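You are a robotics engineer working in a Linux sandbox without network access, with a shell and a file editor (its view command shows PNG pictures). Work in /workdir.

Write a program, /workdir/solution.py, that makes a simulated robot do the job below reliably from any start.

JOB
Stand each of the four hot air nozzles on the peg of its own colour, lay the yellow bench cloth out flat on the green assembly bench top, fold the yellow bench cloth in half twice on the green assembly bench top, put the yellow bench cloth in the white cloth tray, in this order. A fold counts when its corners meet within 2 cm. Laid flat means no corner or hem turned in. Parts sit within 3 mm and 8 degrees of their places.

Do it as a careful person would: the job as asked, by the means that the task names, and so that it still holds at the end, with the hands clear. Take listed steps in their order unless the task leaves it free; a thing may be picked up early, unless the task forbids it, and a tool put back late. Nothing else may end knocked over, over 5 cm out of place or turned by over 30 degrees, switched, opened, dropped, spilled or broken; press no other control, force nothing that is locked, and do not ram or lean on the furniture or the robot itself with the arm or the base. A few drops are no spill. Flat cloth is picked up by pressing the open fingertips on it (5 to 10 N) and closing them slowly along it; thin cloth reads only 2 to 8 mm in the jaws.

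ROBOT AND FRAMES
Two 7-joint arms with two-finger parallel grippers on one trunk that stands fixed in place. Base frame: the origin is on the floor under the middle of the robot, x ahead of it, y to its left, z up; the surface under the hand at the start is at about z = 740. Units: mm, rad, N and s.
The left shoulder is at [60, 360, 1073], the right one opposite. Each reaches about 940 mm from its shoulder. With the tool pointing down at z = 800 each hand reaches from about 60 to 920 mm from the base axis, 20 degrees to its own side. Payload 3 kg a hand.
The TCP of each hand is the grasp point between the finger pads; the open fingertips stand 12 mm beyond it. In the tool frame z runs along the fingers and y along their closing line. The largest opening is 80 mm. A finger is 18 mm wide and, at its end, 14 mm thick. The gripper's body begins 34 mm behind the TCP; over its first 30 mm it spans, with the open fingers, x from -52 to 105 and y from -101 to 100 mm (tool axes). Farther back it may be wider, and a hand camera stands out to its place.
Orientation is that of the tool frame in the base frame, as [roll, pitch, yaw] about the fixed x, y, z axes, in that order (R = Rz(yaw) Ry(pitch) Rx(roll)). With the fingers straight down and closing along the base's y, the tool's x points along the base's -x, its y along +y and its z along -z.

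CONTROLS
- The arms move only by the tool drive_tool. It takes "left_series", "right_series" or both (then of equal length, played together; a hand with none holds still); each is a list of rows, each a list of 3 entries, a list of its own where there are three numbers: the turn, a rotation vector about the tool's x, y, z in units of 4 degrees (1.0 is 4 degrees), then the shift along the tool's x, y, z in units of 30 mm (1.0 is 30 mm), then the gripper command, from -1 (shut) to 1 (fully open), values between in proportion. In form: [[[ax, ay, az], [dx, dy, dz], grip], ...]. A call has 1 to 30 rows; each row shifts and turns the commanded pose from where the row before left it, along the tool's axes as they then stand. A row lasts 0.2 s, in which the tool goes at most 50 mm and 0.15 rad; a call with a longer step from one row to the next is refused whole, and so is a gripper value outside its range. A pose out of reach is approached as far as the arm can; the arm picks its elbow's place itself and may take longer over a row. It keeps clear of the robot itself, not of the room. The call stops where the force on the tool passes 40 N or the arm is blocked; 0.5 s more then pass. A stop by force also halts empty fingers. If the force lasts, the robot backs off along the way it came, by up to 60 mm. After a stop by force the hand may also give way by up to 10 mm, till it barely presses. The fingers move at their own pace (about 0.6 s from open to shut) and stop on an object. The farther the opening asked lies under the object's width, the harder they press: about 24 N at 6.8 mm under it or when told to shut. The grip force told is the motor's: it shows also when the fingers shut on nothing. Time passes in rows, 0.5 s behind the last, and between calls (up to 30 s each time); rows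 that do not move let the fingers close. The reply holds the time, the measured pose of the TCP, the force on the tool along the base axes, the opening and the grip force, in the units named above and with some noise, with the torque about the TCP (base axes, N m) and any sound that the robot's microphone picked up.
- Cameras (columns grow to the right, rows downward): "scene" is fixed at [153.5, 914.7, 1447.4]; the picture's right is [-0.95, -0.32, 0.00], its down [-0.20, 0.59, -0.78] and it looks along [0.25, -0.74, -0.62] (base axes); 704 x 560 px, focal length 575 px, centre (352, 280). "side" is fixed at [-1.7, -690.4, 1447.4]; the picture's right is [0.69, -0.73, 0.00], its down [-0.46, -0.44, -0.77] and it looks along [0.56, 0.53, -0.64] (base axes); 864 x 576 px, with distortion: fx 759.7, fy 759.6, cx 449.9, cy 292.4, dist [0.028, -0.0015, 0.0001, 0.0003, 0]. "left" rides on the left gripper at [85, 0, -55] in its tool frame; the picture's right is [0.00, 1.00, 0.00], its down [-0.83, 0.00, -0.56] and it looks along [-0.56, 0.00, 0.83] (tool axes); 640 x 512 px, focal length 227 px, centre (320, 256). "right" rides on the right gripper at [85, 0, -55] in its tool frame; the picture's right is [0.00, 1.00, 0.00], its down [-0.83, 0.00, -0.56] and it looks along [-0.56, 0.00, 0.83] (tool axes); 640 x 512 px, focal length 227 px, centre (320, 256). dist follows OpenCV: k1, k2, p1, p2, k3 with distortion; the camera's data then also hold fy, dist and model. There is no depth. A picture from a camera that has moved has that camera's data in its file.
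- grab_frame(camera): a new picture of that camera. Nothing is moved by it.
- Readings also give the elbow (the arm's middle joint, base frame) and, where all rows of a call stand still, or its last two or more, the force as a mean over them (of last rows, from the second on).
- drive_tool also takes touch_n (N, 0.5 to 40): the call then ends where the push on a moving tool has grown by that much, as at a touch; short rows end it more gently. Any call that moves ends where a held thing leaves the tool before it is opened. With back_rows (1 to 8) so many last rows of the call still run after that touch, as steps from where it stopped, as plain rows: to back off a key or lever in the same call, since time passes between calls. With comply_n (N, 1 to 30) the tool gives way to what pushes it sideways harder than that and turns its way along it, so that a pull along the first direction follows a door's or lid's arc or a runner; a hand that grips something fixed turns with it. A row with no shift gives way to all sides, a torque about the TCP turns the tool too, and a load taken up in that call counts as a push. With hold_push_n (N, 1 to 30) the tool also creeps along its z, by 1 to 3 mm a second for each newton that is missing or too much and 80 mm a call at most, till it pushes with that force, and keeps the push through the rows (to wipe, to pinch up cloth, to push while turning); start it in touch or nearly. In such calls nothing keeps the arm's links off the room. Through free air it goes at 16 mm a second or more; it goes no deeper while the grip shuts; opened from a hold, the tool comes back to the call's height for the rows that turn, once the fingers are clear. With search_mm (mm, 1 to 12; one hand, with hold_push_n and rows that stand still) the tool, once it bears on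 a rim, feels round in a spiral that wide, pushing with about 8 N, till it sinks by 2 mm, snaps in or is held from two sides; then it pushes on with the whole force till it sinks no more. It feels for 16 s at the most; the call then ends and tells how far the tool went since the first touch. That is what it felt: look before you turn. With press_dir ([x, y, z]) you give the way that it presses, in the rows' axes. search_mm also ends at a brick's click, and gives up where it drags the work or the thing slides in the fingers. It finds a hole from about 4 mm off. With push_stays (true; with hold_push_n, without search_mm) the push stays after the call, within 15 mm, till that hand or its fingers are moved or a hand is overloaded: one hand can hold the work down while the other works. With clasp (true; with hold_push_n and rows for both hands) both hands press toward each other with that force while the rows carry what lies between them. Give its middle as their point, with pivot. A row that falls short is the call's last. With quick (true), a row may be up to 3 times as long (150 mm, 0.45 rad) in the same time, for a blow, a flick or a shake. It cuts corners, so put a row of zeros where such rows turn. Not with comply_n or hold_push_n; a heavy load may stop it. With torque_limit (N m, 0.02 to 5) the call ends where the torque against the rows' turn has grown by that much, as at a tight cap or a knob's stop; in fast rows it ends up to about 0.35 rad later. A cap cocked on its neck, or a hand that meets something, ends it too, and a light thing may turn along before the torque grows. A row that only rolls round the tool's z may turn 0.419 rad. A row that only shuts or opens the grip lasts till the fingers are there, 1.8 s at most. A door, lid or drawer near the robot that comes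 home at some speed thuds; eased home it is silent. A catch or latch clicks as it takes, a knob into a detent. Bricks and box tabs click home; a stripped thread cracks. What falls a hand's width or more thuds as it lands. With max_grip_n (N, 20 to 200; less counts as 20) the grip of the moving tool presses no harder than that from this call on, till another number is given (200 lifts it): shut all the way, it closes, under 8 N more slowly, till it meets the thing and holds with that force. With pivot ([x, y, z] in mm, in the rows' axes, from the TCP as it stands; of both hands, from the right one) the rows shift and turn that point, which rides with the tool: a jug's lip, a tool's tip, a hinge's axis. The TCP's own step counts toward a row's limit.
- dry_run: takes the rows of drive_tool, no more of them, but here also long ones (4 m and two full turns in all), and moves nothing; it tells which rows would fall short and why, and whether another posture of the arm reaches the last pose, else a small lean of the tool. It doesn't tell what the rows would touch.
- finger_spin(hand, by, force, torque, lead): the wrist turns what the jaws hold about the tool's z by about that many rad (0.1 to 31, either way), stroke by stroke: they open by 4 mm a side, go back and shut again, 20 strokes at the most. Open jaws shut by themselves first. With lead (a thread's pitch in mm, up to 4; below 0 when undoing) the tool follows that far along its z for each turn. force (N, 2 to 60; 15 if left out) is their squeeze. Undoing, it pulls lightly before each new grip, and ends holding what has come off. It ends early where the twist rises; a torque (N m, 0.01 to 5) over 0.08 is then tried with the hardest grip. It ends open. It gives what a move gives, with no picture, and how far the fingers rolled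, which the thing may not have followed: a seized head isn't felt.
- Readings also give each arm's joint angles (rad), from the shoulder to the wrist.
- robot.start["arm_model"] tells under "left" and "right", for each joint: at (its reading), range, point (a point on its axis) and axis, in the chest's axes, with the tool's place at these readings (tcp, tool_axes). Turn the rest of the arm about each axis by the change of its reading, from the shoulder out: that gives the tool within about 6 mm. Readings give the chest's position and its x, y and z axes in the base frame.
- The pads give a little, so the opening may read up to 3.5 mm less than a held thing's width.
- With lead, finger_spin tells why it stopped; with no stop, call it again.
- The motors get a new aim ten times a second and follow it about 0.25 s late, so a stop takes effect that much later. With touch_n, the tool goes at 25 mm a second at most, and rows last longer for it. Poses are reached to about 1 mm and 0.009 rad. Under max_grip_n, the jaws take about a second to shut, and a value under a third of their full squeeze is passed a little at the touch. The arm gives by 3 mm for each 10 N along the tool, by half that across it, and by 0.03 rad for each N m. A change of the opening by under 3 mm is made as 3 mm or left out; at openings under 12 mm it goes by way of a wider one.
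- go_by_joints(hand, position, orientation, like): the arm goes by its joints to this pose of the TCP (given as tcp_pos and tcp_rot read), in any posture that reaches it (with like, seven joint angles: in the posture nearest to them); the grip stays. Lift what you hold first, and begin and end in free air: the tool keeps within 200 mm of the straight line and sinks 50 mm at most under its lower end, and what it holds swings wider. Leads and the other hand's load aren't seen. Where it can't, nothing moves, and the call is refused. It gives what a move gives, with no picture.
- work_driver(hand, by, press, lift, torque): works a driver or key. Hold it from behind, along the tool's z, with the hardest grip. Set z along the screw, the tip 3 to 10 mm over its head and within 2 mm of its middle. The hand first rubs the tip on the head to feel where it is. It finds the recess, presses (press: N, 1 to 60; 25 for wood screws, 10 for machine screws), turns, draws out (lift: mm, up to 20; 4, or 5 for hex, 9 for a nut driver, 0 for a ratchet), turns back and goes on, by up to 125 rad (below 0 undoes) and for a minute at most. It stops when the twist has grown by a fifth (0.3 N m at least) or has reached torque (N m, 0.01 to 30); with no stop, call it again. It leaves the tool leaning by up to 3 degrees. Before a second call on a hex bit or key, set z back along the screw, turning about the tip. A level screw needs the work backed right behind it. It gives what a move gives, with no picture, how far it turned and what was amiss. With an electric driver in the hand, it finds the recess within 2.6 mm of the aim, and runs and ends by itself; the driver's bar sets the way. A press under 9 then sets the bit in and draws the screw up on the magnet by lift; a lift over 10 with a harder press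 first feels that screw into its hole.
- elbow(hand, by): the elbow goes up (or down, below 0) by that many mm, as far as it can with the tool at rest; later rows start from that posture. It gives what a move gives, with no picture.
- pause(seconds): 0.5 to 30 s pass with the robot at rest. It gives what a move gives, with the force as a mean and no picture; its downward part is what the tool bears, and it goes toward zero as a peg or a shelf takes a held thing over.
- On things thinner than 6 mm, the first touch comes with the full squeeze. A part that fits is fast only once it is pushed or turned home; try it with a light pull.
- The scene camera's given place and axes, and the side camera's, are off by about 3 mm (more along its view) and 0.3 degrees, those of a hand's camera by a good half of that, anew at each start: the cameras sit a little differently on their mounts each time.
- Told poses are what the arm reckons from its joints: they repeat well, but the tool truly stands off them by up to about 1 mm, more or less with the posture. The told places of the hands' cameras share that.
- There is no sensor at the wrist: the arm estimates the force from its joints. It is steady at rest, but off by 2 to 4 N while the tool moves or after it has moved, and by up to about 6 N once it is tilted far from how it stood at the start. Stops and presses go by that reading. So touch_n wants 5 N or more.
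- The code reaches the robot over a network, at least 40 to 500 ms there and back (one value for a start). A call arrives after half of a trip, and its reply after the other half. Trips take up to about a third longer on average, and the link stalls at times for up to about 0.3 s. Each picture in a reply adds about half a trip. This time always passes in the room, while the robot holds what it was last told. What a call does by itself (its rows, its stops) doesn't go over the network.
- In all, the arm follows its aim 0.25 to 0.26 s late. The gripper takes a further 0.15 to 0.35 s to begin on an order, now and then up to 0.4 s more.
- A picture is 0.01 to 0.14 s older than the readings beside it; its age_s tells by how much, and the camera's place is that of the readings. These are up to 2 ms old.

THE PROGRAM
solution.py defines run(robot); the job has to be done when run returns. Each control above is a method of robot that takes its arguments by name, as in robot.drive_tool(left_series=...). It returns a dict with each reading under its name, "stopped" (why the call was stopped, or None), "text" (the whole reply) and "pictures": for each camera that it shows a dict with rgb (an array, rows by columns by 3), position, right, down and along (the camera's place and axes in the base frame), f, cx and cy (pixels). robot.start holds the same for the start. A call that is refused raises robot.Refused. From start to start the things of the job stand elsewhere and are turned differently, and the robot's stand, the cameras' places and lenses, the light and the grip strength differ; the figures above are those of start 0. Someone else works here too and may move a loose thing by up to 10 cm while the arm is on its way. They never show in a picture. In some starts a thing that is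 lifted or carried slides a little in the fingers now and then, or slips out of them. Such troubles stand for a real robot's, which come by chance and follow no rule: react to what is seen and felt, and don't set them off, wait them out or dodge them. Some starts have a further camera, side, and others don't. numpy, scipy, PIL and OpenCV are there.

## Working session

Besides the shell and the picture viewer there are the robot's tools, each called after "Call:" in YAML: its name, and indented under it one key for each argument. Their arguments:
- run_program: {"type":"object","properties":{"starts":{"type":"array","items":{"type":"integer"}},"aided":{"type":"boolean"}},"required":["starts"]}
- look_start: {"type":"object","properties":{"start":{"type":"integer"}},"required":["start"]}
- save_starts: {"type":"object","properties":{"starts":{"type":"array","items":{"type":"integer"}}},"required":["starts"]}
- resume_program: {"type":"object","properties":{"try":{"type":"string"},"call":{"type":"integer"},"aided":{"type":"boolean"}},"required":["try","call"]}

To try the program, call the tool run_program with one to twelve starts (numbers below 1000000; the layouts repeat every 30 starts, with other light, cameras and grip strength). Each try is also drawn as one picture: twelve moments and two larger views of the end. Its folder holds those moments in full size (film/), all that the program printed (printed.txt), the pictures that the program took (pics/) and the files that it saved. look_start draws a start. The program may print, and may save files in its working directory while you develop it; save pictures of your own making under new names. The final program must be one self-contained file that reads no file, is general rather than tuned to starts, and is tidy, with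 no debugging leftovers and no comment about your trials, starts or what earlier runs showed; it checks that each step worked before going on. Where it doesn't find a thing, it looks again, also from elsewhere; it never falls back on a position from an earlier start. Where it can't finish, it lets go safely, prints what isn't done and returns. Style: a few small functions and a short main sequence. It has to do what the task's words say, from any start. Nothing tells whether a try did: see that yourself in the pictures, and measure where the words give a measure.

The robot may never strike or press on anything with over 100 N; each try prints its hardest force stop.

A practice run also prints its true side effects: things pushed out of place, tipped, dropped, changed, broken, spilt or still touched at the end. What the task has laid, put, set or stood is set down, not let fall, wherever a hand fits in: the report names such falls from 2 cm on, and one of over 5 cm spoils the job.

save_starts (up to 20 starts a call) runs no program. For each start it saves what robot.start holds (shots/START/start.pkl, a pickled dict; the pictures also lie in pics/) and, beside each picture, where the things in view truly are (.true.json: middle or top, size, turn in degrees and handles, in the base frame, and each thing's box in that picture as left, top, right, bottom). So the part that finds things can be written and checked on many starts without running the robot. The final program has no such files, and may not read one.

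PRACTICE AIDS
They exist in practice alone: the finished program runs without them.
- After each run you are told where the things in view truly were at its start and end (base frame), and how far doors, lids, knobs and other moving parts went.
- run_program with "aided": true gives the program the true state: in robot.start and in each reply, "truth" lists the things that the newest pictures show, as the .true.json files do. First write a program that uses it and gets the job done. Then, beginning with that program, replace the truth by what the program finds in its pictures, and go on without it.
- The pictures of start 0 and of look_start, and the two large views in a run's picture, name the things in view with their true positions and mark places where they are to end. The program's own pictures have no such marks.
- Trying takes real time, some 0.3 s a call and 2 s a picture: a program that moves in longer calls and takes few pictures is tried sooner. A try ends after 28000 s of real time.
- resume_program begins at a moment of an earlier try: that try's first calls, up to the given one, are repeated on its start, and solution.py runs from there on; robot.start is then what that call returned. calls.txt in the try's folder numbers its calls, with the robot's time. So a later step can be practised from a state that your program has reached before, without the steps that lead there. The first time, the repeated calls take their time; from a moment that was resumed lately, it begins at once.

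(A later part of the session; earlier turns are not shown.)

View /workdir/view/a.png

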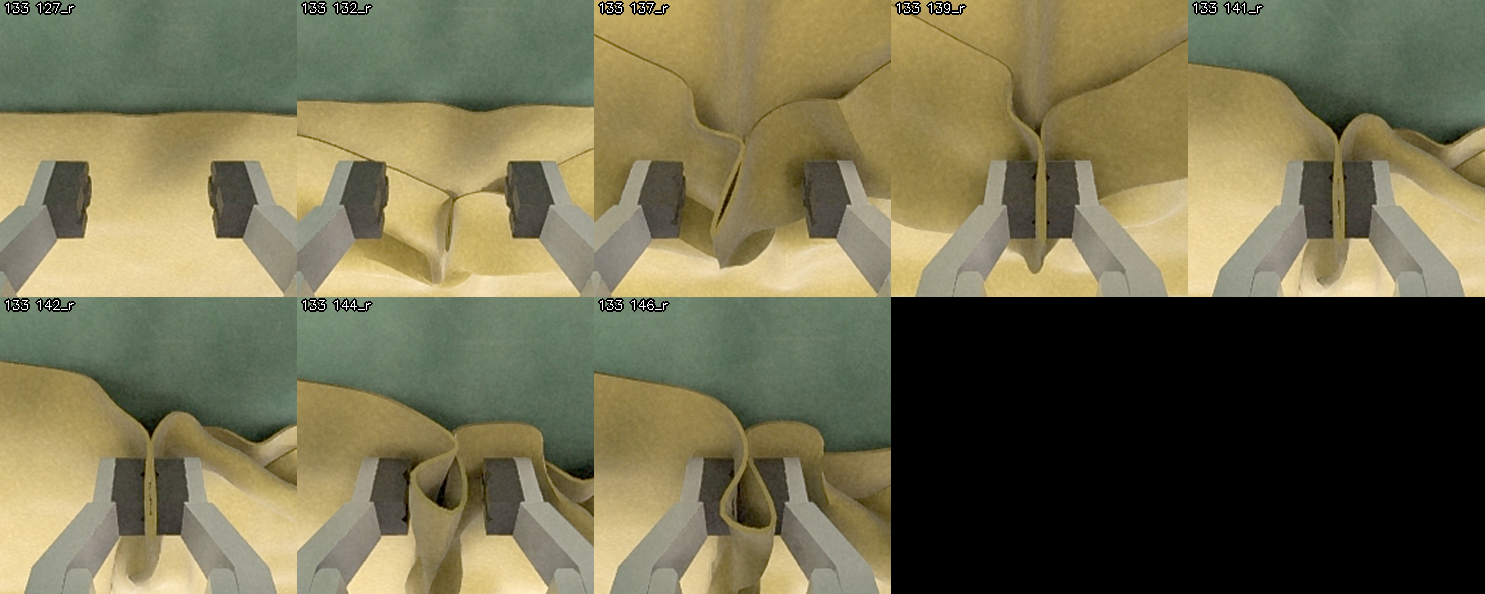

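```bash
cd /workdir; wc -l src/*.py; cat src/e_cloth_do.py; cat src/f_main.py
```

```text
   280 src/a_rig.py
   222 src/b_noz_see.py
   169 src/c_noz_do.py
   153 src/d_cloth_see.py
    52 src/dbg.py
   446 src/e_cloth_do.py
    28 src/f_main.py
    13 src/x1.py
    31 src/x10.py
    22 src/x11.py
    29 src/x12.py
    26 src/x13.py
     7 src/x14.py
     7 src/x15.py
    15 src/x16.py
    16 src/x17.py
    14 src/x18.py
    15 src/x19.py
     7 src/x2.py
    13 src/x20.py
    18 src/x21.py
     7 src/x22.py
    27 src/x23.py
    19 src/x24.py
    11 src/x25.py
     2 src/x26.py
    49 src/x27.py
    18 src/x28.py
    51 src/x29.py
    32 src/x3.py
    85 src/x30.py
    23 src/x31.py
    28 src/x32.py
    21 src/x33.py
    26 src/x34.py
    24 src/x35.py
    10 src/x36.py
    29 src/x37.py
     9 src/x38.py
    11 src/x39.py
    30 src/x4.py
    22 src/x40.py
    13 src/x41.py
    16 src/x42.py
    22 src/x43.py
   103 src/x44.py
    52 src/x5.py
    38 src/x6.py
    43 src/x7.py
    10 src/x8.py
    48 src/x9.py
  2462 total


# ---------------------------------------------------------------- handling cloth

OTHER = {"left": "right", "right": "left"}
OUTWARD = {"left": -90.0, "right": 90.0}
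TOUCH_Z = BENCH_Z + 12
SIDE_INSET, HEM_INSET, LONG_SPAN = 14.0, 29.0, 340.0
ONE_LAYER, TWO_LAYERS = 0.7, 3.3


class Grip(NamedTuple):
    """Where a hand pinches, how it slides as it closes, and the least opening that shows a catch."""
    pose: Pose
    slide: np.ndarray
    least: float = ONE_LAYER


class Lane(NamedTuple):
    """The free strip of bench between the panel and the tray, and balls for what stands beside it."""
    near: float
    y: float
    tray: Tray
    balls: np.ndarray

    def point(self, x, y=0.0, z=BENCH_Z):
        return vec(self.near + x, self.y + y, z)

    def allows(self, hand, pose):
        """Whether the hand reaches this grip, with nothing but cloth under it or between its fingers."""
        in_reach = 280 < length((pose.p - SHOULDER[hand])[:2]) < 797
        return in_reach and all(clearance(pose.but(jaw=jaw), self.balls) > 3 for jaw in (pose.jaw, 0))

    def fit(self, grips):
        """The grips, tilted where a camera has to clear something, or None if one of them cannot be taken."""
        fitted = {hand: grip._replace(pose=grip.pose.but(tilt=tilt)) for hand, grip in grips.items()
                  for tilt in grip.pose.tilt - vec(20, 10, 0) if self.allows(hand, grip.pose.but(tilt=tilt))}
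        return fitted if len(fitted) == len(grips) else None


def look_down(rig, hand, place):
    rig.travel(hand, Pose(place, OUTWARD[hand], -8))
    return rig.look(hand)


def park(rig, hand):
    place = vec(470, 520 * SIDE[hand], 1000)
    if length(rig.aim[hand].p - place) > 10:
        rig.travel(hand, Pose(place, OUTWARD[hand]))


def find_tray(rig, near):
    """The tray and a view of it, looking from further places if need be."""
    for shift in ((0, 0, 0), (0, -150, 40), (0, 130, 40), (150, 0, 40), (-130, 0, 40)):
        view = look_down(rig, "left", at_height(near, 1100) + shift)
        if tray := fit_tray(view):
            return tray, view
    raise Trouble("the tray was not found")


def find_lane(rig, site):
    tray, view = find_tray(rig, site.panel.point(0, 680))
    green = view.sample(view.bench.astype(np.float32), MAP[:, ::10]).mean(1)
    front = MAP[np.argmax(green > 0.5 * green.max()), 0, 0]
    racked = [Nozzle(colour, site.rack.peg(colour), UP) for colour in TUBE_RADIUS]
    balls = np.r_[obstacles(site, racked), [(*(place - 7 * UP), 7) for place in tray.rim(-3)]]
    return Lane(max(front + 15, 350), (site.panel.point(0, 110)[1] + tray.rim()[:, 1].min()) / 2, tray, balls)


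def find_cloth(rig, lane):
    """The cloth as seen from above its middle, looking from further places if need be."""
    park(rig, "right")
    for x, y in ((210, 0), (210, 280), (100, -180), (380, 100)):
        if patch := cloth_patch(look_down(rig, "left", lane.point(x, y, 1100))):
            centred = length((patch.middle - lane.point(x, y))[:2]) < 140
            return patch if centred else cloth_patch(look_down(rig, "left", at_height(patch.middle, 1100))) or patch
    raise Trouble("the cloth was not found")


def ridge_grip(hand, place, direction, jaw=36):
    """A grip that raises a ridge in the cloth, running this way from the place."""
    return Grip(Pose(at_height(place, TOUCH_Z), wrap(bearing(direction), OUTWARD[hand]), jaw=jaw), 2 * direction)


def corner_grip(hand, corner, along, inside):
    """A grip just inside a corner that raises a ridge along one of its hems; the cloth lies on the inside's side of that."""
    inward = np.cross(UP, along) * np.sign(np.cross(along, inside)[2])
    return ridge_grip(hand, corner + HEM_INSET * inward + SIDE_INSET * along, along)


def hem_grips(patch, corners):
    """Grips on both corners of a hem. On a long one, both cameras face the robot."""
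    grips = {hand: corner_grip(hand, corner, unit(at_height(corners[OTHER[hand]] - corner, 0)), patch.middle - corner)
             for hand, corner in corners.items()}
    if length(corners["left"] - corners["right"]) < LONG_SPAN:
        return grips
    return {hand: grip._replace(pose=grip.pose.but(yaw=wrap(grip.pose.yaw, 0, 180))) for hand, grip in grips.items()}


def tip_grips(hand, patch, index):
    """The grips that suit a tip of the outline: along a hem if it is a square corner, else straight into the cloth."""
    tip, legs = patch.outline[index], patch.legs(index)
    inward = unit(patch.cells[np.linalg.norm(patch.cells - tip, axis=1) < 55].mean(0) - tip)
    square = abs(legs[0] @ legs[1]) < 0.35
    grips = [corner_grip(hand, tip - inward, leg, inward) for leg in legs if square]
    return sorted(grips, key=lambda grip: abs(grip.pose.yaw)) + [ridge_grip(hand, tip + 30 * inward, inward, 44)]


def hold(rig, paths):
    """Moves hands that hold the cloth, and tells if one of them has lost it or was held up."""
    rig.move(paths)
    for hand, poses in paths.items():
        if not rig.holds(hand) or length(rig.measured(hand).p - poses[-1].p) > 25:
            raise Slipped


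def hover(rig, poses):
    """Brings the hands just over these poses, and aims on from where they truly are."""
    rig.move({hand: [pose.at_height(z, step=45) for z in (850, 780)] for hand, pose in poses.items()})
    rig.aim |= {hand: rig.measured(hand) for hand in poses}
    if any(length((rig.aim[hand].p - pose.p)[:2]) > 8 for hand, pose in poses.items()):
        raise Slipped


def nip(rig, hand, grip):
    """Presses the open fingertips on the cloth and closes them along it; if they catch too little, again with another push."""
    for push in (7, 5, 10, 7):
        pose = rig.aim[hand]
        rig.go(hand, *[pose] * 4, *(pose.moved(min(row / 4, 1) * grip.slide, jaw=0) for row in range(1, 7)), hold_push_n=push)
        if rig.opening(hand) > 6 or rig.aim[hand].jaw:
            rig.go(hand, *[rig.aim[hand].moved(3 * UP, jaw=0)] * 5)
        if rig.opening(hand) > grip.least:
            return
        rig.go(hand, *[rig.aim[hand].moved(-grip.slide, jaw=grip.pose.jaw)] * 3)
    raise Slipped


def pinch(rig, grips):
    """Takes these grips, the right hand's first, and lifts what the hands have."""
    hover(rig, {hand: grip.pose for hand, grip in grips.items()})
    rig.move({hand: [grip.pose.at_height(760, step=8)] for hand, grip in grips.items()}, touch_n=12)
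    for hand in sorted(grips, key=SIDE.get):
        nip(rig, hand, grips[hand])
    hold(rig, {hand: [rig.aim[hand].moved(25 * UP, step=13)] for hand in grips})
    rig.aim |= {hand: rig.measured(hand) for hand in grips}


def lift_off(pose, hand):
    return pose.moved(25 * UP, step=13), eased(Pose(pose.p + 100 * UP, pose.yaw, jaw=pose.jaw), hand)


def release(rig, hands, shift=np.zeros(3), jaw=40):
    """Opens the hands while they shift, and takes them up."""
    opened = {hand: rig.aim[hand].moved(shift, jaw=jaw, step=8) for hand in hands}
    rig.move({hand: [pose, pose, pose.moved(shift / 4 + 40 * UP, step=15), eased(Pose(pose.p + 100 * UP, pose.yaw, jaw=jaw), hand)]
              for hand, pose in opened.items()})


def put_down(rig, lane):
    """Lets go and takes the hands away; cloth that hangs from the last one is first lowered in the lane's middle."""
    for hand in sorted(HANDS, key=rig.holds):
        pose = rig.aim[hand]
        if rig.holds(hand) and not rig.holds(OTHER[hand]) and pose.p[2] > 810:
            places = at_height(pose.p, 1100), lane.point(200, 0, 1100), lane.point(200, 0, 790)
            rig.go(hand, *(eased(Pose(place, pose.yaw, jaw=0), hand) for place in places))
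        release(rig, [hand])
        park(rig, hand)


def hand_line(rig):
    """The middle, length and turn of the line from the right hand to the left."""
    left, right = rig.aim["left"].p, rig.aim["right"].p
    return (left + right) / 2, length((left - right)[:2]), wrap(bearing(left - right) - 90)


def carry_line(rig, span, places, end_turn=0.0, step=40, right_tilt=0.0):
    """Carries the cloth in both hands, this far apart, through places of their middle; it turns on the first leg.

    A hand that is held high on the other arm's side leans clear of that arm."""
    middle, _, turn = hand_line(rig)
    yaws = {hand: wrap(OUTWARD[hand], rig.aim[hand].yaw - turn, 180) if span > LONG_SPAN else OUTWARD[hand] for hand in HANDS}
    paths = {hand: [] for hand in HANDS}
    for end in places:
        pieces = int(np.ceil(max(abs(end_turn - turn) / 20, length(end - middle) / 160, 1)))
        for share, hand in product(np.arange(1, pieces + 1) / pieces, HANDS):
            angle = turn + share * (end_turn - turn)
            place = middle + share * (end - middle) + SIDE[hand] * span / 2 * heading(angle + 90)
            lean = np.clip((-SIDE[hand] * place[1] - 50) / 4.5, 0, 40) * np.clip((place[2] - 800) / 120, 0, 1)
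            paths[hand].append(eased(Pose(place, angle + yaws[hand], right_tilt * (hand == "right"), jaw=0, step=step), hand, lean))
        middle, turn = end, end_turn
    hold(rig, paths)


def stretch(rig, most):
    """Parts the hands until the cloth between them is taut, to this span at most, and returns the span to keep."""
    more = (most - hand_line(rig)[1]) / 2
    rig.move({hand: [rig.aim[hand].moved(vec(0, more * SIDE[hand], 0), step=6)] for hand in HANDS}, touch_n=5)
    return hand_line(rig)[1] - 8


def landing(end, ahead, hang, drag):
    """The way down for cloth that hangs so far: a curve to the end that keeps it taut and drags its tail."""
    shares = np.linspace(1, (end[2] - TOUCH_Z) / hang, 5)
    backs = (hang + drag) * (shares + shares ** 2) / 2
    places = [at_height(end - (back - backs[-1] + 20) * ahead, TOUCH_Z + share * hang) for share, back in zip(shares, backs)]
    return [places[0] + 30 * UP - 8 * ahead, *places, end]


# ---------------------------------------------------------------- laying the cloth flat

def take_tip(rig, lane, patch, outwardness, hands):
    """Pinches the outermost tip that one of these hands can get at, and returns that hand."""
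    for index in np.argsort(-outwardness)[::8]:
        index = patch.sharpest(index)
        for hand in sorted(hands, key=lambda hand: SIDE[hand] * (lane.y - patch.outline[index, 1])):
            if grips := next(filter(None, (lane.fit({hand: grip}) for grip in tip_grips(hand, patch, index))), None):
                if OTHER[hand] in hands:
                    park(rig, OTHER[hand])
                pinch(rig, grips)
                return hand
    raise Slipped


def trail(rig, lane, holder):
    """Hangs the cloth from one hand and trails it on the bench. Returns what lies there, and the way to its tail."""
    side = SIDE[holder]
    ahead = heading(38 * side)
    for end, hang, drag, least in ((lane.point(450, 230 * side, 900), 490, 160, 220), (lane.point(310, 120 * side, 850), 320, 90, 165)):
        places = [lane.point(150, 0, 1050), *landing(end, ahead, hang, drag)]
        hold(rig, {holder: [eased(Pose(place, -140 * side, jaw=0), holder) for place in places]})
        patch = cloth_patch(look_down(rig, OTHER[holder], lane.point(170, -20 * side, 1040) - (490 - hang) * ahead / 2))
        if patch and (end - patch.extreme(-ahead)) @ ahead > least:
            return patch, -ahead
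        park(rig, OTHER[holder])
    raise Slipped


def take_diagonal(rig, lane, patch, favoured):
    """Passes the cloth from hand to hand, each taking the corner farthest from the other, until they hold opposite ones."""
    offsets = patch.outline - patch.middle
    holder = take_tip(rig, lane, patch, np.linalg.norm(offsets, axis=1) + offsets @ favoured, HANDS)
    for least in (350, 330, 310, 290):
        patch, tailwards = trail(rig, lane, holder)
        taker = take_tip(rig, lane, patch, patch.outline @ tailwards, [OTHER[holder]])
        if hand_line(rig)[1] > least:
            return
        rig.go(holder, eased(Pose(at_height(rig.aim[holder].p, 785) - (30, 55 * SIDE[holder], 0), rig.aim[holder].yaw, jaw=0), holder))
        release(rig, [holder])
        park(rig, holder)
        holder = taker
    raise Slipped


def take_short_hem(rig, lane):
    """Lays the cloth down doubled along its held diagonal, and moves one hand to the corner next to the other's."""
    mover, keeper = HANDS if lane.y > 0 else HANDS[::-1]
    rig.move({hand: [eased(Pose(lane.point(330, 170 * SIDE[hand], 1050), OUTWARD[hand], jaw=0), hand)] for hand in HANDS})
    carry_line(rig, stretch(rig, 460), landing(lane.point(70, 0, 795), heading(180), 250, 45))
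    rig.go(mover, rig.aim[mover].but(p=lane.point(70, 175 * SIDE[mover], 770)))
    release(rig, [mover])
    patch = cloth_patch(look_down(rig, mover, lane.point(230, 60 * SIDE[mover], 1060)))
    if not patch:
        raise Slipped
    corners = {mover: patch.extreme(heading(27 * SIDE[keeper])), keeper: rig.aim[keeper].p}
    grips = lane.fit({mover: hem_grips(patch, corners)[mover]})
    if not grips:
        raise Slipped
    pinch(rig, grips)


def best_hem(lane, patch, last):
    """Grips on the neatest side that the hands can take, rather not one parallel to the last, and its bearing."""
    for flaw, direction, right, left in sorted(patch.sides(), key=lambda side: side[0] + 25 * ((side[1] - last) % 180 == 0)):
        if flaw < 60 and abs(patch.box.turn) < 40 and (grips := lane.fit(hem_grips(patch, {"left": left, "right": right}))):
            return grips, direction
    return None


def spread(rig, lane, direction, slack=False):
    """Lifts the cloth by its held hem and draws it out this way along the lane, the other face up."""
    middle, span, turn = hand_line(rig)
    ahead, end_turn = heading(direction), direction if direction % 180 else 0
    hang, span = (CLOTH_SHORT if direction % 180 else CLOTH_LONG) - HEM_INSET, np.clip(span, 200, 250) if slack else span + 3
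    places = landing(lane.point(217, 0, 766) + ((hang - HEM_INSET) / 2 - 20) * ahead, ahead, hang, 25)
    carry_line(rig, span, [at_height(middle, 850)], turn)
    carry_line(rig, span, [places[0] + 40 * ahead - 20 * UP], end_turn)
    carry_line(rig, stretch(rig, 272) if slack else span, places, end_turn)
    release(rig, HANDS, 15 * ahead, 50)


def sweep_open(rig, lane, edge, way, depth, gap):
    """Skims shut fingertips out over the cloth; they catch a flap that lies on top, raise it and lay it down outside."""
    hand = "left" if edge[1] > lane.y else "right"
    profile = ((-depth - 28, 0), (4 - depth, 0), (14 - depth, 0.4), (6, 0.4), (depth, 0), (depth + 14, 0))
    for yaw in (45, 0, 90, -45, -90):
        path = [eased(Pose(edge + (out - 11) * way, -SIDE[hand] * yaw, jaw=0, step=8), hand).touching(BENCH_Z + gap + rise * depth)
                for out, rise in profile]
        if all(clearance(pose, lane.balls) > 1 for pose in path):
            park(rig, OTHER[hand])
            hover(rig, {hand: path[0]})
            rig.go(hand, *path, *lift_off(path[-1], hand))
            return


def smooth(rig, lane, patch):
    """Draws one end outwards under shut fingertips that wipe out to its corners, which pulls out wrinkles."""
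    end = int(patch.middle[0] < lane.near + 230)
    outward, aside = (2 * end - 1) * heading(patch.box.turn), heading(patch.box.turn + 90)
    paths = {}
    for hand, corner in zip(("right", "left"), patch.quad[end]):
        place = patch.edge(corner - 60 * outward - 36 * SIDE[hand] * aside, outward) - 12 * outward
        places = [place + out * outward + wide * SIDE[hand] * aside for out, wide in ((0, 0), (30, 3), (36, 46))]
        wipe = [eased(Pose(place, patch.box.turn + OUTWARD[hand], jaw=0, step=8), hand).touching(BENCH_Z) for place in places]
        paths[hand] = [wipe[0].moved(6 * UP), wipe[0].but(step=2), *wipe[1:], *lift_off(wipe[-1], hand)]
    hover(rig, {hand: path[0] for hand, path in paths.items()})
    rig.move(paths)


def open_flaps(rig, lane, held):
    """Opens the hem that was held; if little else is amiss, also the other flaps and the wrinkles. Returns the cloth."""
    patch = find_cloth(rig, lane)
    for facing, least, gap in ((0.9, 0.0, 4), (-1.1, 0.87, 3)):
        flaps = sorted((flap for flap in patch.flaps() if flap[1] @ heading(held) > facing), key=lambda flap: -lane.y * flap[0][1])
        if patch.share > least and 0 < len(flaps) < 7:
            for flap in flaps[:None if patch.share > 0.8 else 1]:
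                sweep_open(rig, lane, *flap, gap)
            patch = find_cloth(rig, lane)
    if patch.share > 0.92 and not patch.is_flat() and not any(patch.ears()):
        smooth(rig, lane, patch)
        patch = find_cloth(rig, lane)
    return patch


def lay_flat(rig, lane, patch):
    """Spreads the cloth by one side after another until it lies flat; a heap has to yield a short hem first."""
    held, spreads = 180, 0
    for attempt in range(24):
        if patch.is_flat() and lane.fit(middle_grips(patch)):
            return patch
        try:
            if spreads < 5 and patch.share > 0.55 and (hem := best_hem(lane, patch, held)):
                held, spreads = wrap(hem[1] + 180), spreads + 1
                pinch(rig, hem[0])
                spread(rig, lane, held)
            else:
                held, spreads = 180, 0
                take_diagonal(rig, lane, patch, min(attempt, 1) * 0.3 * heading(137 * attempt))
                take_short_hem(rig, lane)
                spread(rig, lane, held, slack=True)
            patch = open_flaps(rig, lane, held)
        except Slipped:
            put_down(rig, lane)
            patch = find_cloth(rig, lane)
    raise Trouble("the cloth could not be laid flat")


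# ---------------------------------------------------------------- folding and stowing

def middle_grips(patch, inset=17, ahead=0):
    """Grips on the two long sides, so far ahead of their middles."""
    right, left = patch.quad.mean(0) + ahead * heading(patch.box.turn)
    across = unit(left - right)
    return {hand: ridge_grip(hand, patch.edge((left + right) / 2, way) - inset * way, -way)
            for hand, way in (("left", across), ("right", -across))}


def double_grips(patch):
    """Grips for the second fold. The right hand, at the two loose hems, leans so as to press on the lower one alone."""
    return {hand: Grip(grip.pose.but(tilt=20 * (hand == "right")), np.zeros(3)) for hand, grip in middle_grips(patch, 12, 0).items()}


def on_lower_hem(rig, grip, bite=3):
    """The right hand's grip, placed from close by so that its fingertips' edges come down just inside the outline."""
    patch, inward = cloth_patch(rig.look("right")), heading(grip.pose.yaw)
    if not patch:
        raise Slipped
    place = patch.edge(grip.pose.p + 15 * inward, -inward) + bite * inward
    return grip._replace(pose=grip.pose.but(p=place - grip.pose.axes @ (9, 0, 12)))


def crease_grip(patch, depth=22):
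    """A grip on the middle of the second fold: one finger stays so deep on the cloth while the other turns its edge up."""
    out, jaw = heading(wrap(patch.box.turn + 90, 45, 180)), depth + 10
    place = at_height(patch.edge(patch.middle, out) - (depth - jaw / 2) * out, TOUCH_Z)
    return {"left": Grip(Pose(place, bearing(out) - 90, roll=-2, jaw=jaw), (2 - jaw / 2) * out, TWO_LAYERS)}


def fold(rig, grips, hang, end, direction):
    """Lifts the cloth by its middle line until the halves hang together, and draws it down on its side."""
    pinch(rig, grips)
    middle, span, turn = hand_line(rig)
    places = landing(end, heading(direction), hang, 50)
    tilt = max(grips["right"].pose.tilt, 0)
    carry_line(rig, span + 3, [at_height(middle, places[0][2])], turn, 30, tilt)
    carry_line(rig, span + 3, places, wrap(direction, 0, 180), 30, tilt)
    release(rig, HANDS, 8 * heading(direction))


def fold_once(rig, lane, grips):
    fold(rig, grips, CLOTH_LONG / 2, lane.point(137, 71, 764), 120)


def fold_again(rig, lane, grips):
    rig.move({hand: [grip.pose.at_height(850, tilt=0)] for hand, grip in grips.items()})
    fold(rig, grips | {"right": on_lower_hem(rig, grips["right"])}, CLOTH_SHORT / 2, lane.point(280, 15, 765), 30)


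def tow_path(start, tray, hitch=160):
    """The hand's poses that take the tail of the folded cloth along a smooth curve, and its front over the rim."""
    end, ways = tray.point(0, 62, 768), vec(heading(start.yaw + 90), heading(tray.turn + 90))
    tails = vec(start.p, end) - hitch * ways
    curve = CubicHermiteSpline((0, 1), tails, length(tails[1] - tails[0]) * ways)
    for share in np.linspace(0, 1, 13)[1:]:
        way = unit(curve(share, 1))
        place = curve(share) + hitch * way
        z = np.interp((place - end) @ ways[1], (-255, -195, -90, 0), (775, 830, 830, end[2]))
        yield eased(Pose(at_height(place, z), wrap(bearing(way) - 90), jaw=0, step=25), "left")


def stow(rig, lane, grips):
    """Tows the folded cloth into the tray by its second fold."""
    tray, _ = find_tray(rig, lane.tray.point(0, 0, 0))
    pinch(rig, grips)
    hold(rig, {"left": list(tow_path(rig.aim["left"], tray))})
    release(rig, ["left"], jaw=26)


def put_cloth_away(rig, site):
    """Goes by what the cloth looks like: flat, it is folded and then stowed; after a mishap it is laid out anew."""
    lane = find_lane(rig, site)
    steps = ((middle_grips, fold_once), (double_grips, fold_again), (crease_grip, stow))
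    folds = -1
    for _ in range(24):
        patch = find_cloth(rig, lane)
        if folds == 2 and patch.middle[1] > lane.y + 200:
            lane = find_lane(rig, site)
            if lane.tray.holds(patch):
                return
        folds = next((count for count in (1, 2) if count <= folds + 1 and patch.is_folded(count)), 0)
        if not folds or not lane.fit(steps[folds][0](patch)):
            folds, patch = 0, lay_flat(rig, lane, patch)
        try:
            steps[folds][1](rig, lane, lane.fit(steps[folds][0](patch)))
        except Slipped:
            put_down(rig, lane)
    raise Trouble("the cloth could not be folded and put in the tray")


# ---------------------------------------------------------------- the job

def withdraw(rig):
    """Sets down anything still held, and takes the open hands up and aside."""
    for hand in HANDS:
        pose = rig.aim[hand] = rig.measured(hand)
        if rig.holds(hand):
            rig.go(hand, eased(Pose(at_height(pose.p, TOUCH_Z + 8), pose.yaw, jaw=0, step=10), hand), touch_n=7)
            release(rig, [hand])
        rig.go(hand, eased(Pose(at_height(rig.aim[hand].p, 980), pose.yaw), hand))


def run(robot):
    rig = Rig(robot)
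    undone = ["standing the nozzles on their pegs", "folding the cloth and putting it in the tray"]
    try:
        rig.go("left", Pose(vec(520, 300, 1060), 0, -25))
        site = rack_nozzles(rig, find_site(rig))
        undone.pop(0)
        put_cloth_away(rig, site)
        undone = ["the last check of the nozzles"]
        rack_nozzles(rig, site)
        print("The job is done.")
    except (Trouble, robot.Refused) as trouble:
        print(f"Not done: {'; '.join(undone)} ({trouble}).")
    withdraw(rig)
```

```bash
cd /workdir; cat src/a_rig.py; cat src/x32.py; cat src/x21.py; cat mk6.sh
```

```text
"""Stand four nozzles on their pegs, spread a cloth, fold it twice and put it in the tray.

Lengths are in mm and angles in degrees, in the robot's base frame.
"""
from contextlib import suppress
from functools import cached_property
from itertools import product
from typing import NamedTuple

import cv2
import numpy as np
from scipy import ndimage
from scipy.interpolate import CubicHermiteSpline
from scipy.optimize import least_squares
from scipy.spatial.transform import Rotation

BENCH_Z = 740.0
BENCH_TINT = np.array([-0.33, 0.0, -0.20], np.float32)
HANDS = ("left", "right")
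SIDE = {"left": 1, "right": -1}
UP = np.array([0.0, 0.0, 1.0])


class Trouble(Exception):
    """A step could not be carried out."""


class Slipped(Exception):
    """A grip missed or was lost; the step can be tried again."""


def vec(*values):
    return np.array(values, float)


def unit(v):
    return np.asarray(v, float) / max(np.linalg.norm(v), 1e-9)


def length(v):
    return float(np.linalg.norm(v))


def heading(angle):
    """The level unit vector at this angle from the x axis."""
    return vec(np.cos(np.radians(angle)), np.sin(np.radians(angle)), 0)


def bearing(v):
    return float(np.degrees(np.arctan2(v[1], v[0])))


def wrap(angle, middle=0.0, period=360.0):
    return (angle - middle + period / 2) % period - period / 2 + middle


def at_height(p, z):
    return vec(p[0], p[1], z)


# ---------------------------------------------------------------- moving

FINGERS_DOWN = np.diag([-1.0, 1.0, -1.0])
SHOULDER = {"left": vec(60, 360, 1073), "right": vec(60, -360, 1073)}


class Pose(NamedTuple):
    """A hand's aim. At yaw 0 its camera is on the robot's side; tilt lowers the camera."""
    p: np.ndarray
    yaw: float = 0.0
    tilt: float = 0.0
    roll: float = 0.0
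    jaw: float = 80.0
    step: float = 45.0

    @property
    def axes(self):
        turn = Rotation.from_euler("ZYX", [self.yaw, -self.tilt, self.roll], degrees=True)
        return turn.as_matrix() @ FINGERS_DOWN

    def but(self, **changes):
        return self._replace(**changes)

    def moved(self, shift, **changes):
        return self._replace(p=self.p + shift, **changes)

    def backed(self, distance, **changes):
        return self.moved(-distance * self.axes[:, 2], **changes)

    def at_height(self, z, **changes):
        return self._replace(p=at_height(self.p, z), **changes)

    def touching(self, z):
        """The pose at the height where the lowest edge of its fingertips is at z."""
        return self.at_height(z + abs(self.axes[2]) @ (9, self.jaw / 2 + 14, 12))

    def towards(self, other, share):
        return Pose(*(a + (b - a) * share for a, b in zip(self, other)))


def eased(pose, hand="right", least=0):
    """Leans a pose that the arm could not reach upright: inwards near its shoulder, outwards far from it."""
    out = pose.p - SHOULDER[hand]
    far, leans = length(out[:2]), np.radians(np.arange(60))
    wrist = np.hypot(far - 210 * np.sin(leans) - 88 * np.cos(leans), out[2] + 210 * np.cos(leans) - 88 * np.sin(leans))
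    lean = max(least, np.argmax(wrist <= max(690, wrist.min()))) - np.clip((300 - far) / 3.5, 0, 25)
    tilt, roll, _ = lean * heading(bearing(out) - pose.yaw)
    return pose.but(tilt=pose.tilt + tilt, roll=pose.roll + roll)


def rows_needed(start, end):
    turn = length([end.yaw - start.yaw, end.tilt - start.tilt, end.roll - start.roll])
    return int(np.ceil(max(length(end.p - start.p) / end.step, turn / min(7.5, end.step / 2), 1)))


def row_between(start, end):
    turn = Rotation.from_matrix(start.axes.T @ end.axes).as_rotvec(degrees=True)
    shift = start.axes.T @ (end.p - start.p)
    return [(turn / 4).tolist(), (shift / 30).tolist(), float(np.clip(end.jaw / 40 - 1, -1, 1))]


class Rig:
    """Moves the hands through lists of poses and keeps the latest readings."""

    def __init__(self, robot):
        self.robot = robot
        self.reading = robot.start
        self.aim = {hand: Pose(None) for hand in HANDS}
        self.mount = {hand: np.zeros(6) for hand in HANDS}
        for hand in HANDS:
            self.aim[hand] = self.measured(hand)

    def measured(self, hand):
        axes = Rotation.from_euler("xyz", self.reading[hand + "_tcp_rot"]).as_matrix()
        yaw, pitch, roll = Rotation.from_matrix(axes @ FINGERS_DOWN).as_euler("ZYX", degrees=True)
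        aim = self.aim[hand]
        return Pose(vec(*self.reading[hand + "_tcp_pos"]), wrap(yaw, aim.yaw), -pitch, roll, aim.jaw)

    def opening(self, hand):
        return self.reading[hand + "_opening"]

    def holds(self, hand):
        return self.aim[hand].jaw == 0 and self.opening(hand) > 0.7

    def track(self, paths):
        """Every hand's pose, row by row, from its present aim along its path."""
        track = {hand: [self.aim[hand]] for hand in paths}
        for leg in zip(*paths.values()):
            starts = [track[hand][-1] for hand in paths]
            count = max(map(rows_needed, starts, leg))
            for hand, start, end in zip(paths, starts, leg):
                track[hand] += [start.towards(end, (i + 1) / count) for i in range(count)]
        return track

    def move(self, paths, **options):
        """Follows the paths together. Returns why it ended early, or None."""
        track = self.track(paths)
        for first in range(0, len(next(iter(track.values()))) - 1, 30):
            part = {hand: poses[first:first + 31] for hand, poses in track.items()}
            series = {hand + "_series": list(map(row_between, poses, poses[1:])) for hand, poses in part.items()}
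            self.reading = self.robot.drive_tool(**series, **options)
            reason = self.reading["stopped"] or next((key for key in self.reading if "out of reach" in key), None)
            for hand, poses in part.items():
                self.aim[hand] = poses[-1].but(step=45.0)
                if reason or "hold_push_n" in options:
                    self.aim[hand] = self.measured(hand)
            if reason:
                return reason
        return None

    def go(self, hand, *poses, **options):
        return self.move({hand: poses}, **options)

    def travel(self, hand, pose):
        """Takes an empty hand to a pose in free air, and sets its elbow upright if that has drifted aside."""
        pose = eased(pose, hand)
        self.go(hand, pose)
        if abs(self.reading[hand + "_joint angles"][2]) > 0.5:
            swing = bearing(pose.p - SHOULDER[hand])
            shoulder, wrist = -SIDE[hand] * np.radians([swing, swing - pose.yaw])
            turn = Rotation.from_matrix(pose.axes).as_euler("xyz")
            with suppress(self.robot.Refused):
                self.reading = self.robot.go_by_joints(hand=hand, position=pose.p.tolist(), orientation=turn.tolist(),
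                                                       like=[float(shoulder), 0, 0, 2.2, 0, 1, float(wrist)])
                self.aim[hand] = pose

    def look(self, hand):
        return View(self.robot.grab_frame(camera=hand)["pictures"][hand], self.mount[hand])


# ---------------------------------------------------------------- seeing

def bench_green(logs):
    return (logs[..., 0] - logs[..., 1] < -0.15) & (logs[..., 2] - logs[..., 1] < -0.05)


class View:
    """A picture with its camera; mount corrects the camera's place and turn in its own axes."""

    def __init__(self, picture, mount=np.zeros(6)):
        self.picture = picture
        self.rgb = np.ascontiguousarray(picture["rgb"])
        axes = np.array([picture["right"], picture["down"], picture["along"]], float).T
        self.place = vec(*picture["position"]) + axes @ mount[:3]
        self.axes = axes @ Rotation.from_rotvec(mount[3:], degrees=True).as_matrix()
        self.focal = picture["f"]
        self.centre = vec(picture["cx"], picture["cy"]) - 0.5

    def pixel(self, points):
        local = (np.asarray(points, float) - self.place) @ self.axes
        return self.centre + self.focal * local[..., :2] / np.maximum(local[..., 2:], 1e-3)

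    def ray(self, pixels):
        flat = (np.asarray(pixels, float) - self.centre) / self.focal
        return np.concatenate([flat, np.ones_like(flat[..., :1])], -1) @ self.axes.T

    def on_level(self, pixels, z):
        rays = self.ray(pixels)
        return self.place + rays * (z - self.place[2]) / np.minimum(rays[..., 2:], -1e-6)

    @cached_property
    def logs(self):
        """Log red, green and blue, balanced so that the green bench top has its usual tint."""
        logs = np.log(cv2.GaussianBlur(self.rgb.astype(np.float32), (0, 0), 0.8) + 6)
        tints = (logs - logs[..., 1:2])[bench_green(logs)]
        return logs + BENCH_TINT - np.median(tints, 0) if len(tints) > 15000 else logs

    @cached_property
    def bench(self):
        return bench_green(self.logs)

    @cached_property
    def cues(self):
        """How strongly each pixel looks like each collar colour, or like metal, from -1 to 1."""
        red, green, blue = np.moveaxis(self.logs, -1, 0)
        coarse = np.clip(self.logs[::2, ::2] * 44, 0, 255).astype(np.uint8)
        ground = cv2.resize(cv2.medianBlur(coarse, 41), red.shape[::-1]) / np.float32(44)
        blue_bench = ndimage.maximum_filter(ground[..., 2] - ground[..., 0], 41) > 0.4
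        yellow_hue = np.minimum(red - green + 0.1, green - red + 0.45)
        green_hue = np.minimum(green - blue, green - red) - 0.2
        cues = {"red": np.minimum(red - green - 0.45, green - blue + 0.3),
                "yellow": np.minimum(green - blue - 0.6, 2 * yellow_hue) - 9 * ndimage.maximum_filter(self.cloth, 9),
                "green": 2 * np.minimum(green - (red + blue) / 2 - 0.36, green_hue),
                "blue": np.minimum(blue - red - np.where(blue_bench, 0.66, 0.4), blue - green - 0.1)}
        change = self.logs - ground
        strange = np.linalg.norm(change - 0.85 * change.mean(-1, keepdims=True), axis=-1)
        cues["metal"] = np.minimum(2.5 * (strange - 0.1), -np.max(list(cues.values()), 0))
        return {name: np.clip(cue / 0.15, -1, 1) for name, cue in cues.items()}

    @cached_property
    def cloth(self):
        """The pixels of the patches of cloth yellow that are larger than a nozzle or run out of the picture."""
        red, green, blue = np.moveaxis(self.logs, -1, 0)
        yellow = (green - blue > 0.42) & (red - green > -0.08) & (red - green < 0.5)
        core = ndimage.binary_opening(yellow, np.ones((3, 3)))
        _, patches, stats, middles = cv2.connectedComponentsWithStats(core.astype(np.uint8))
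        left, top, width, _, pixels = stats.T
        large = (self.area(middles, pixels, BENCH_Z + 15) > 1300) | (left == 0) | (top == 0) | (left + width == red.shape[1])
        sheen = (green - blue > 0.24) & (red - green > -0.08)
        return ndimage.binary_fill_holes(ndimage.binary_dilation(core & large[patches], iterations=4, mask=sheen & ~self.bench))

    def area(self, middles, pixels, z):
        """The area, square to the line of sight, of patches of so many pixels that lie at this height."""
        depths = (self.on_level(middles, z) - self.place) @ self.axes[:, 2]
        return pixels * (depths / self.focal) ** 2 / np.linalg.norm(self.ray(middles), axis=-1)

    def sample(self, image, points, outside=0.0):
        """The image's values where the points show; outside where the hand hides them."""
        columns, rows = np.moveaxis(self.pixel(points), -1, 0)
        values = ndimage.map_coordinates(image, [rows, columns], order=1, cval=outside)
        hidden = (rows > 430) | ((rows > 312) & (np.abs(columns - self.centre[0]) > 75))
        return np.where(hidden, outside, values)


def blobs(view, colour, z, least, most):
    """The middle pixels of the patches of a colour whose area, taken at this height, lies between the bounds."""
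    mask = ndimage.binary_opening(view.cues[colour] > -0.3, np.ones((3, 3)))
    _, _, stats, middles = cv2.connectedComponentsWithStats(mask.astype(np.uint8))
    areas = view.area(middles[1:], stats[1:, cv2.CC_STAT_AREA], z)
    return middles[1:][(areas > least) & (areas < most)]
AMONG=(3,)
def rel(tag,patch):
    c=np.array(SPY.truth['yellow bench cloth']['own_corners']); a=heading(wrap(patch.box.turn+90,45,180)); b=np.cross(UP,a)
    print(tag,np.round(patch.box),str(((c-at_height(c.mean(0),740))@np.array([a,b,UP]).T).round().astype(int).tolist()).replace(', ',','),meet())
def finish(rig,lane,t,more=3):
    s=lambda tag:snap(rig,tag,t,hand_line(rig)[0])
    hold(rig, {hand: [rig.aim[hand].moved(25 * UP, step=13)] for hand in HANDS}); rig.aim |= {hand: rig.measured(hand) for hand in HANDS}; rig.look('right')
    middle, span, turn = hand_line(rig)
    places = landing(lane.point(280, 15, 765), heading(30), 150, 50)
    carry_line(rig, span+more, [at_height(middle, places[0][2])], turn, 30); s('hung')
    carry_line(rig, span+more, places, 30, 30)
    release(rig, HANDS, 8 * heading(30)); patch=find_cloth(rig,lane); rel('fold2',patch); return patch
def shut(rig,hand,push=7):
    rig.go(hand,*[rig.aim[hand]]*4,*[rig.aim[hand].but(jaw=0)]*3,hold_push_n=push)
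def fold3(rig,lane,patch,mode='drag',first=14,back=16,second=3,tilt=0,push=7,jaw=36,more=3,pj=36):
    l=middle_grips(patch,12,0)['left']; e=middle_grips(patch,0,0)['right'].pose; way=unit(l.pose.p-e.p); t=bearing(way)-90; m=(l.pose.p+e.p)/2
    s=lambda tag:snap(rig,tag,t,m); r=e.moved(first*way,jaw=pj)
    hover(rig,{'left':l.pose,'right':r}); s('at'); rig.move({'left':[l.pose.at_height(760,step=8)],'right':[r.at_height(760,step=8)]},touch_n=12)
    if mode=='drag':
        p=rig.aim['right']; rig.go('right',*[p]*4,p.moved(back*way,step=4),hold_push_n=5); ups=[rig.aim['right'].at_height(766)]
    else:
        shut(rig,'right'); print('first',rig.opening('right')); p=r.at_height(759,jaw=0,step=5); ups=[p,p.moved(back*way),*[p.moved(back*way,jaw=jaw)]*2]
    g=e.moved(second*way,jaw=jaw,tilt=tilt,step=8).at_height(762+tilt/8)
    rig.go('right',*ups,g,g); s('peeled')
    shut(rig,'right',push); s('got'); shut(rig,'left')
    return finish(rig,lane,t,more)
def experiment(rig,lane,patch):
    f,w=V[variant()]; print(f.__name__,w); f(rig,lane,patch,**w)
LANES={16:(374.,19.4,Tray(593.1,367.8,-14.1)),19:(372.,51.3,Tray(647.5,414.6,6.4)),3:(371.,48.3,Tray(594.5,396.4,-1.7)),12:(374.,29,Tray(658.8,393,17.7)),7:(372.,32.5,Tray(597.9,387.9,-11.6)),10:(350.,-75.2,Tray(469,276.1,-13.8)),20:(371.,20.2,Tray(555.6,372,16.2)),22:(350.,-62.5,Tray(525.6,291.4,-7.3)),4:(373.,34.5,Tray(584,384.5,8))}
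def show(rig,lane):
    patch=find_cloth(rig,lane); print(np.round(patch.box),len(patch.cells),meet())
    return patch
def snap(rig,tag,turn,m,cam='right'):
    rig.robot.grab_frame(camera=cam); c=np.array(SPY.truth['yellow bench cloth']['own_corners'])
    print(tag,str(((c-at_height(m,740))@vec(heading(turn),heading(turn+90),UP).T).round().astype(int).tolist()).replace(', ',','),rig.opening('left'),rig.opening('right'))
def variant():
    import os
    for k in range(99):
        try: os.mkdir(f'/workdir/lock/{START}_{k}'); return k
        except FileExistsError: pass
def run(robot):
    global START
    spy=Spy(robot); spy.cloth_on=True; rig=Rig(spy); patch=cloth_patch(View(robot.start['pictures']['left']))
    START=min(AMONG,key=lambda s:abs(LANES[s][1]-4-patch.middle[1])); lane=Lane(*LANES[START],np.array([[0,0,-999,1.]]))
    try: experiment(rig,lane,patch)
    except Exception: log(traceback.format_exc()); print(traceback.format_exc()[-300:])
#!/bin/sh
# mk6.sh "x7 x14 x15" "extra"
cd /workdir; cat src/[a-h]_*.py src/dbg.py > solution.py; for x in $1; do cat src/$x.py >> solution.py; done; printf "%b\n" "$2" >> solution.py; python3 -m py_compile solution.py; date
```

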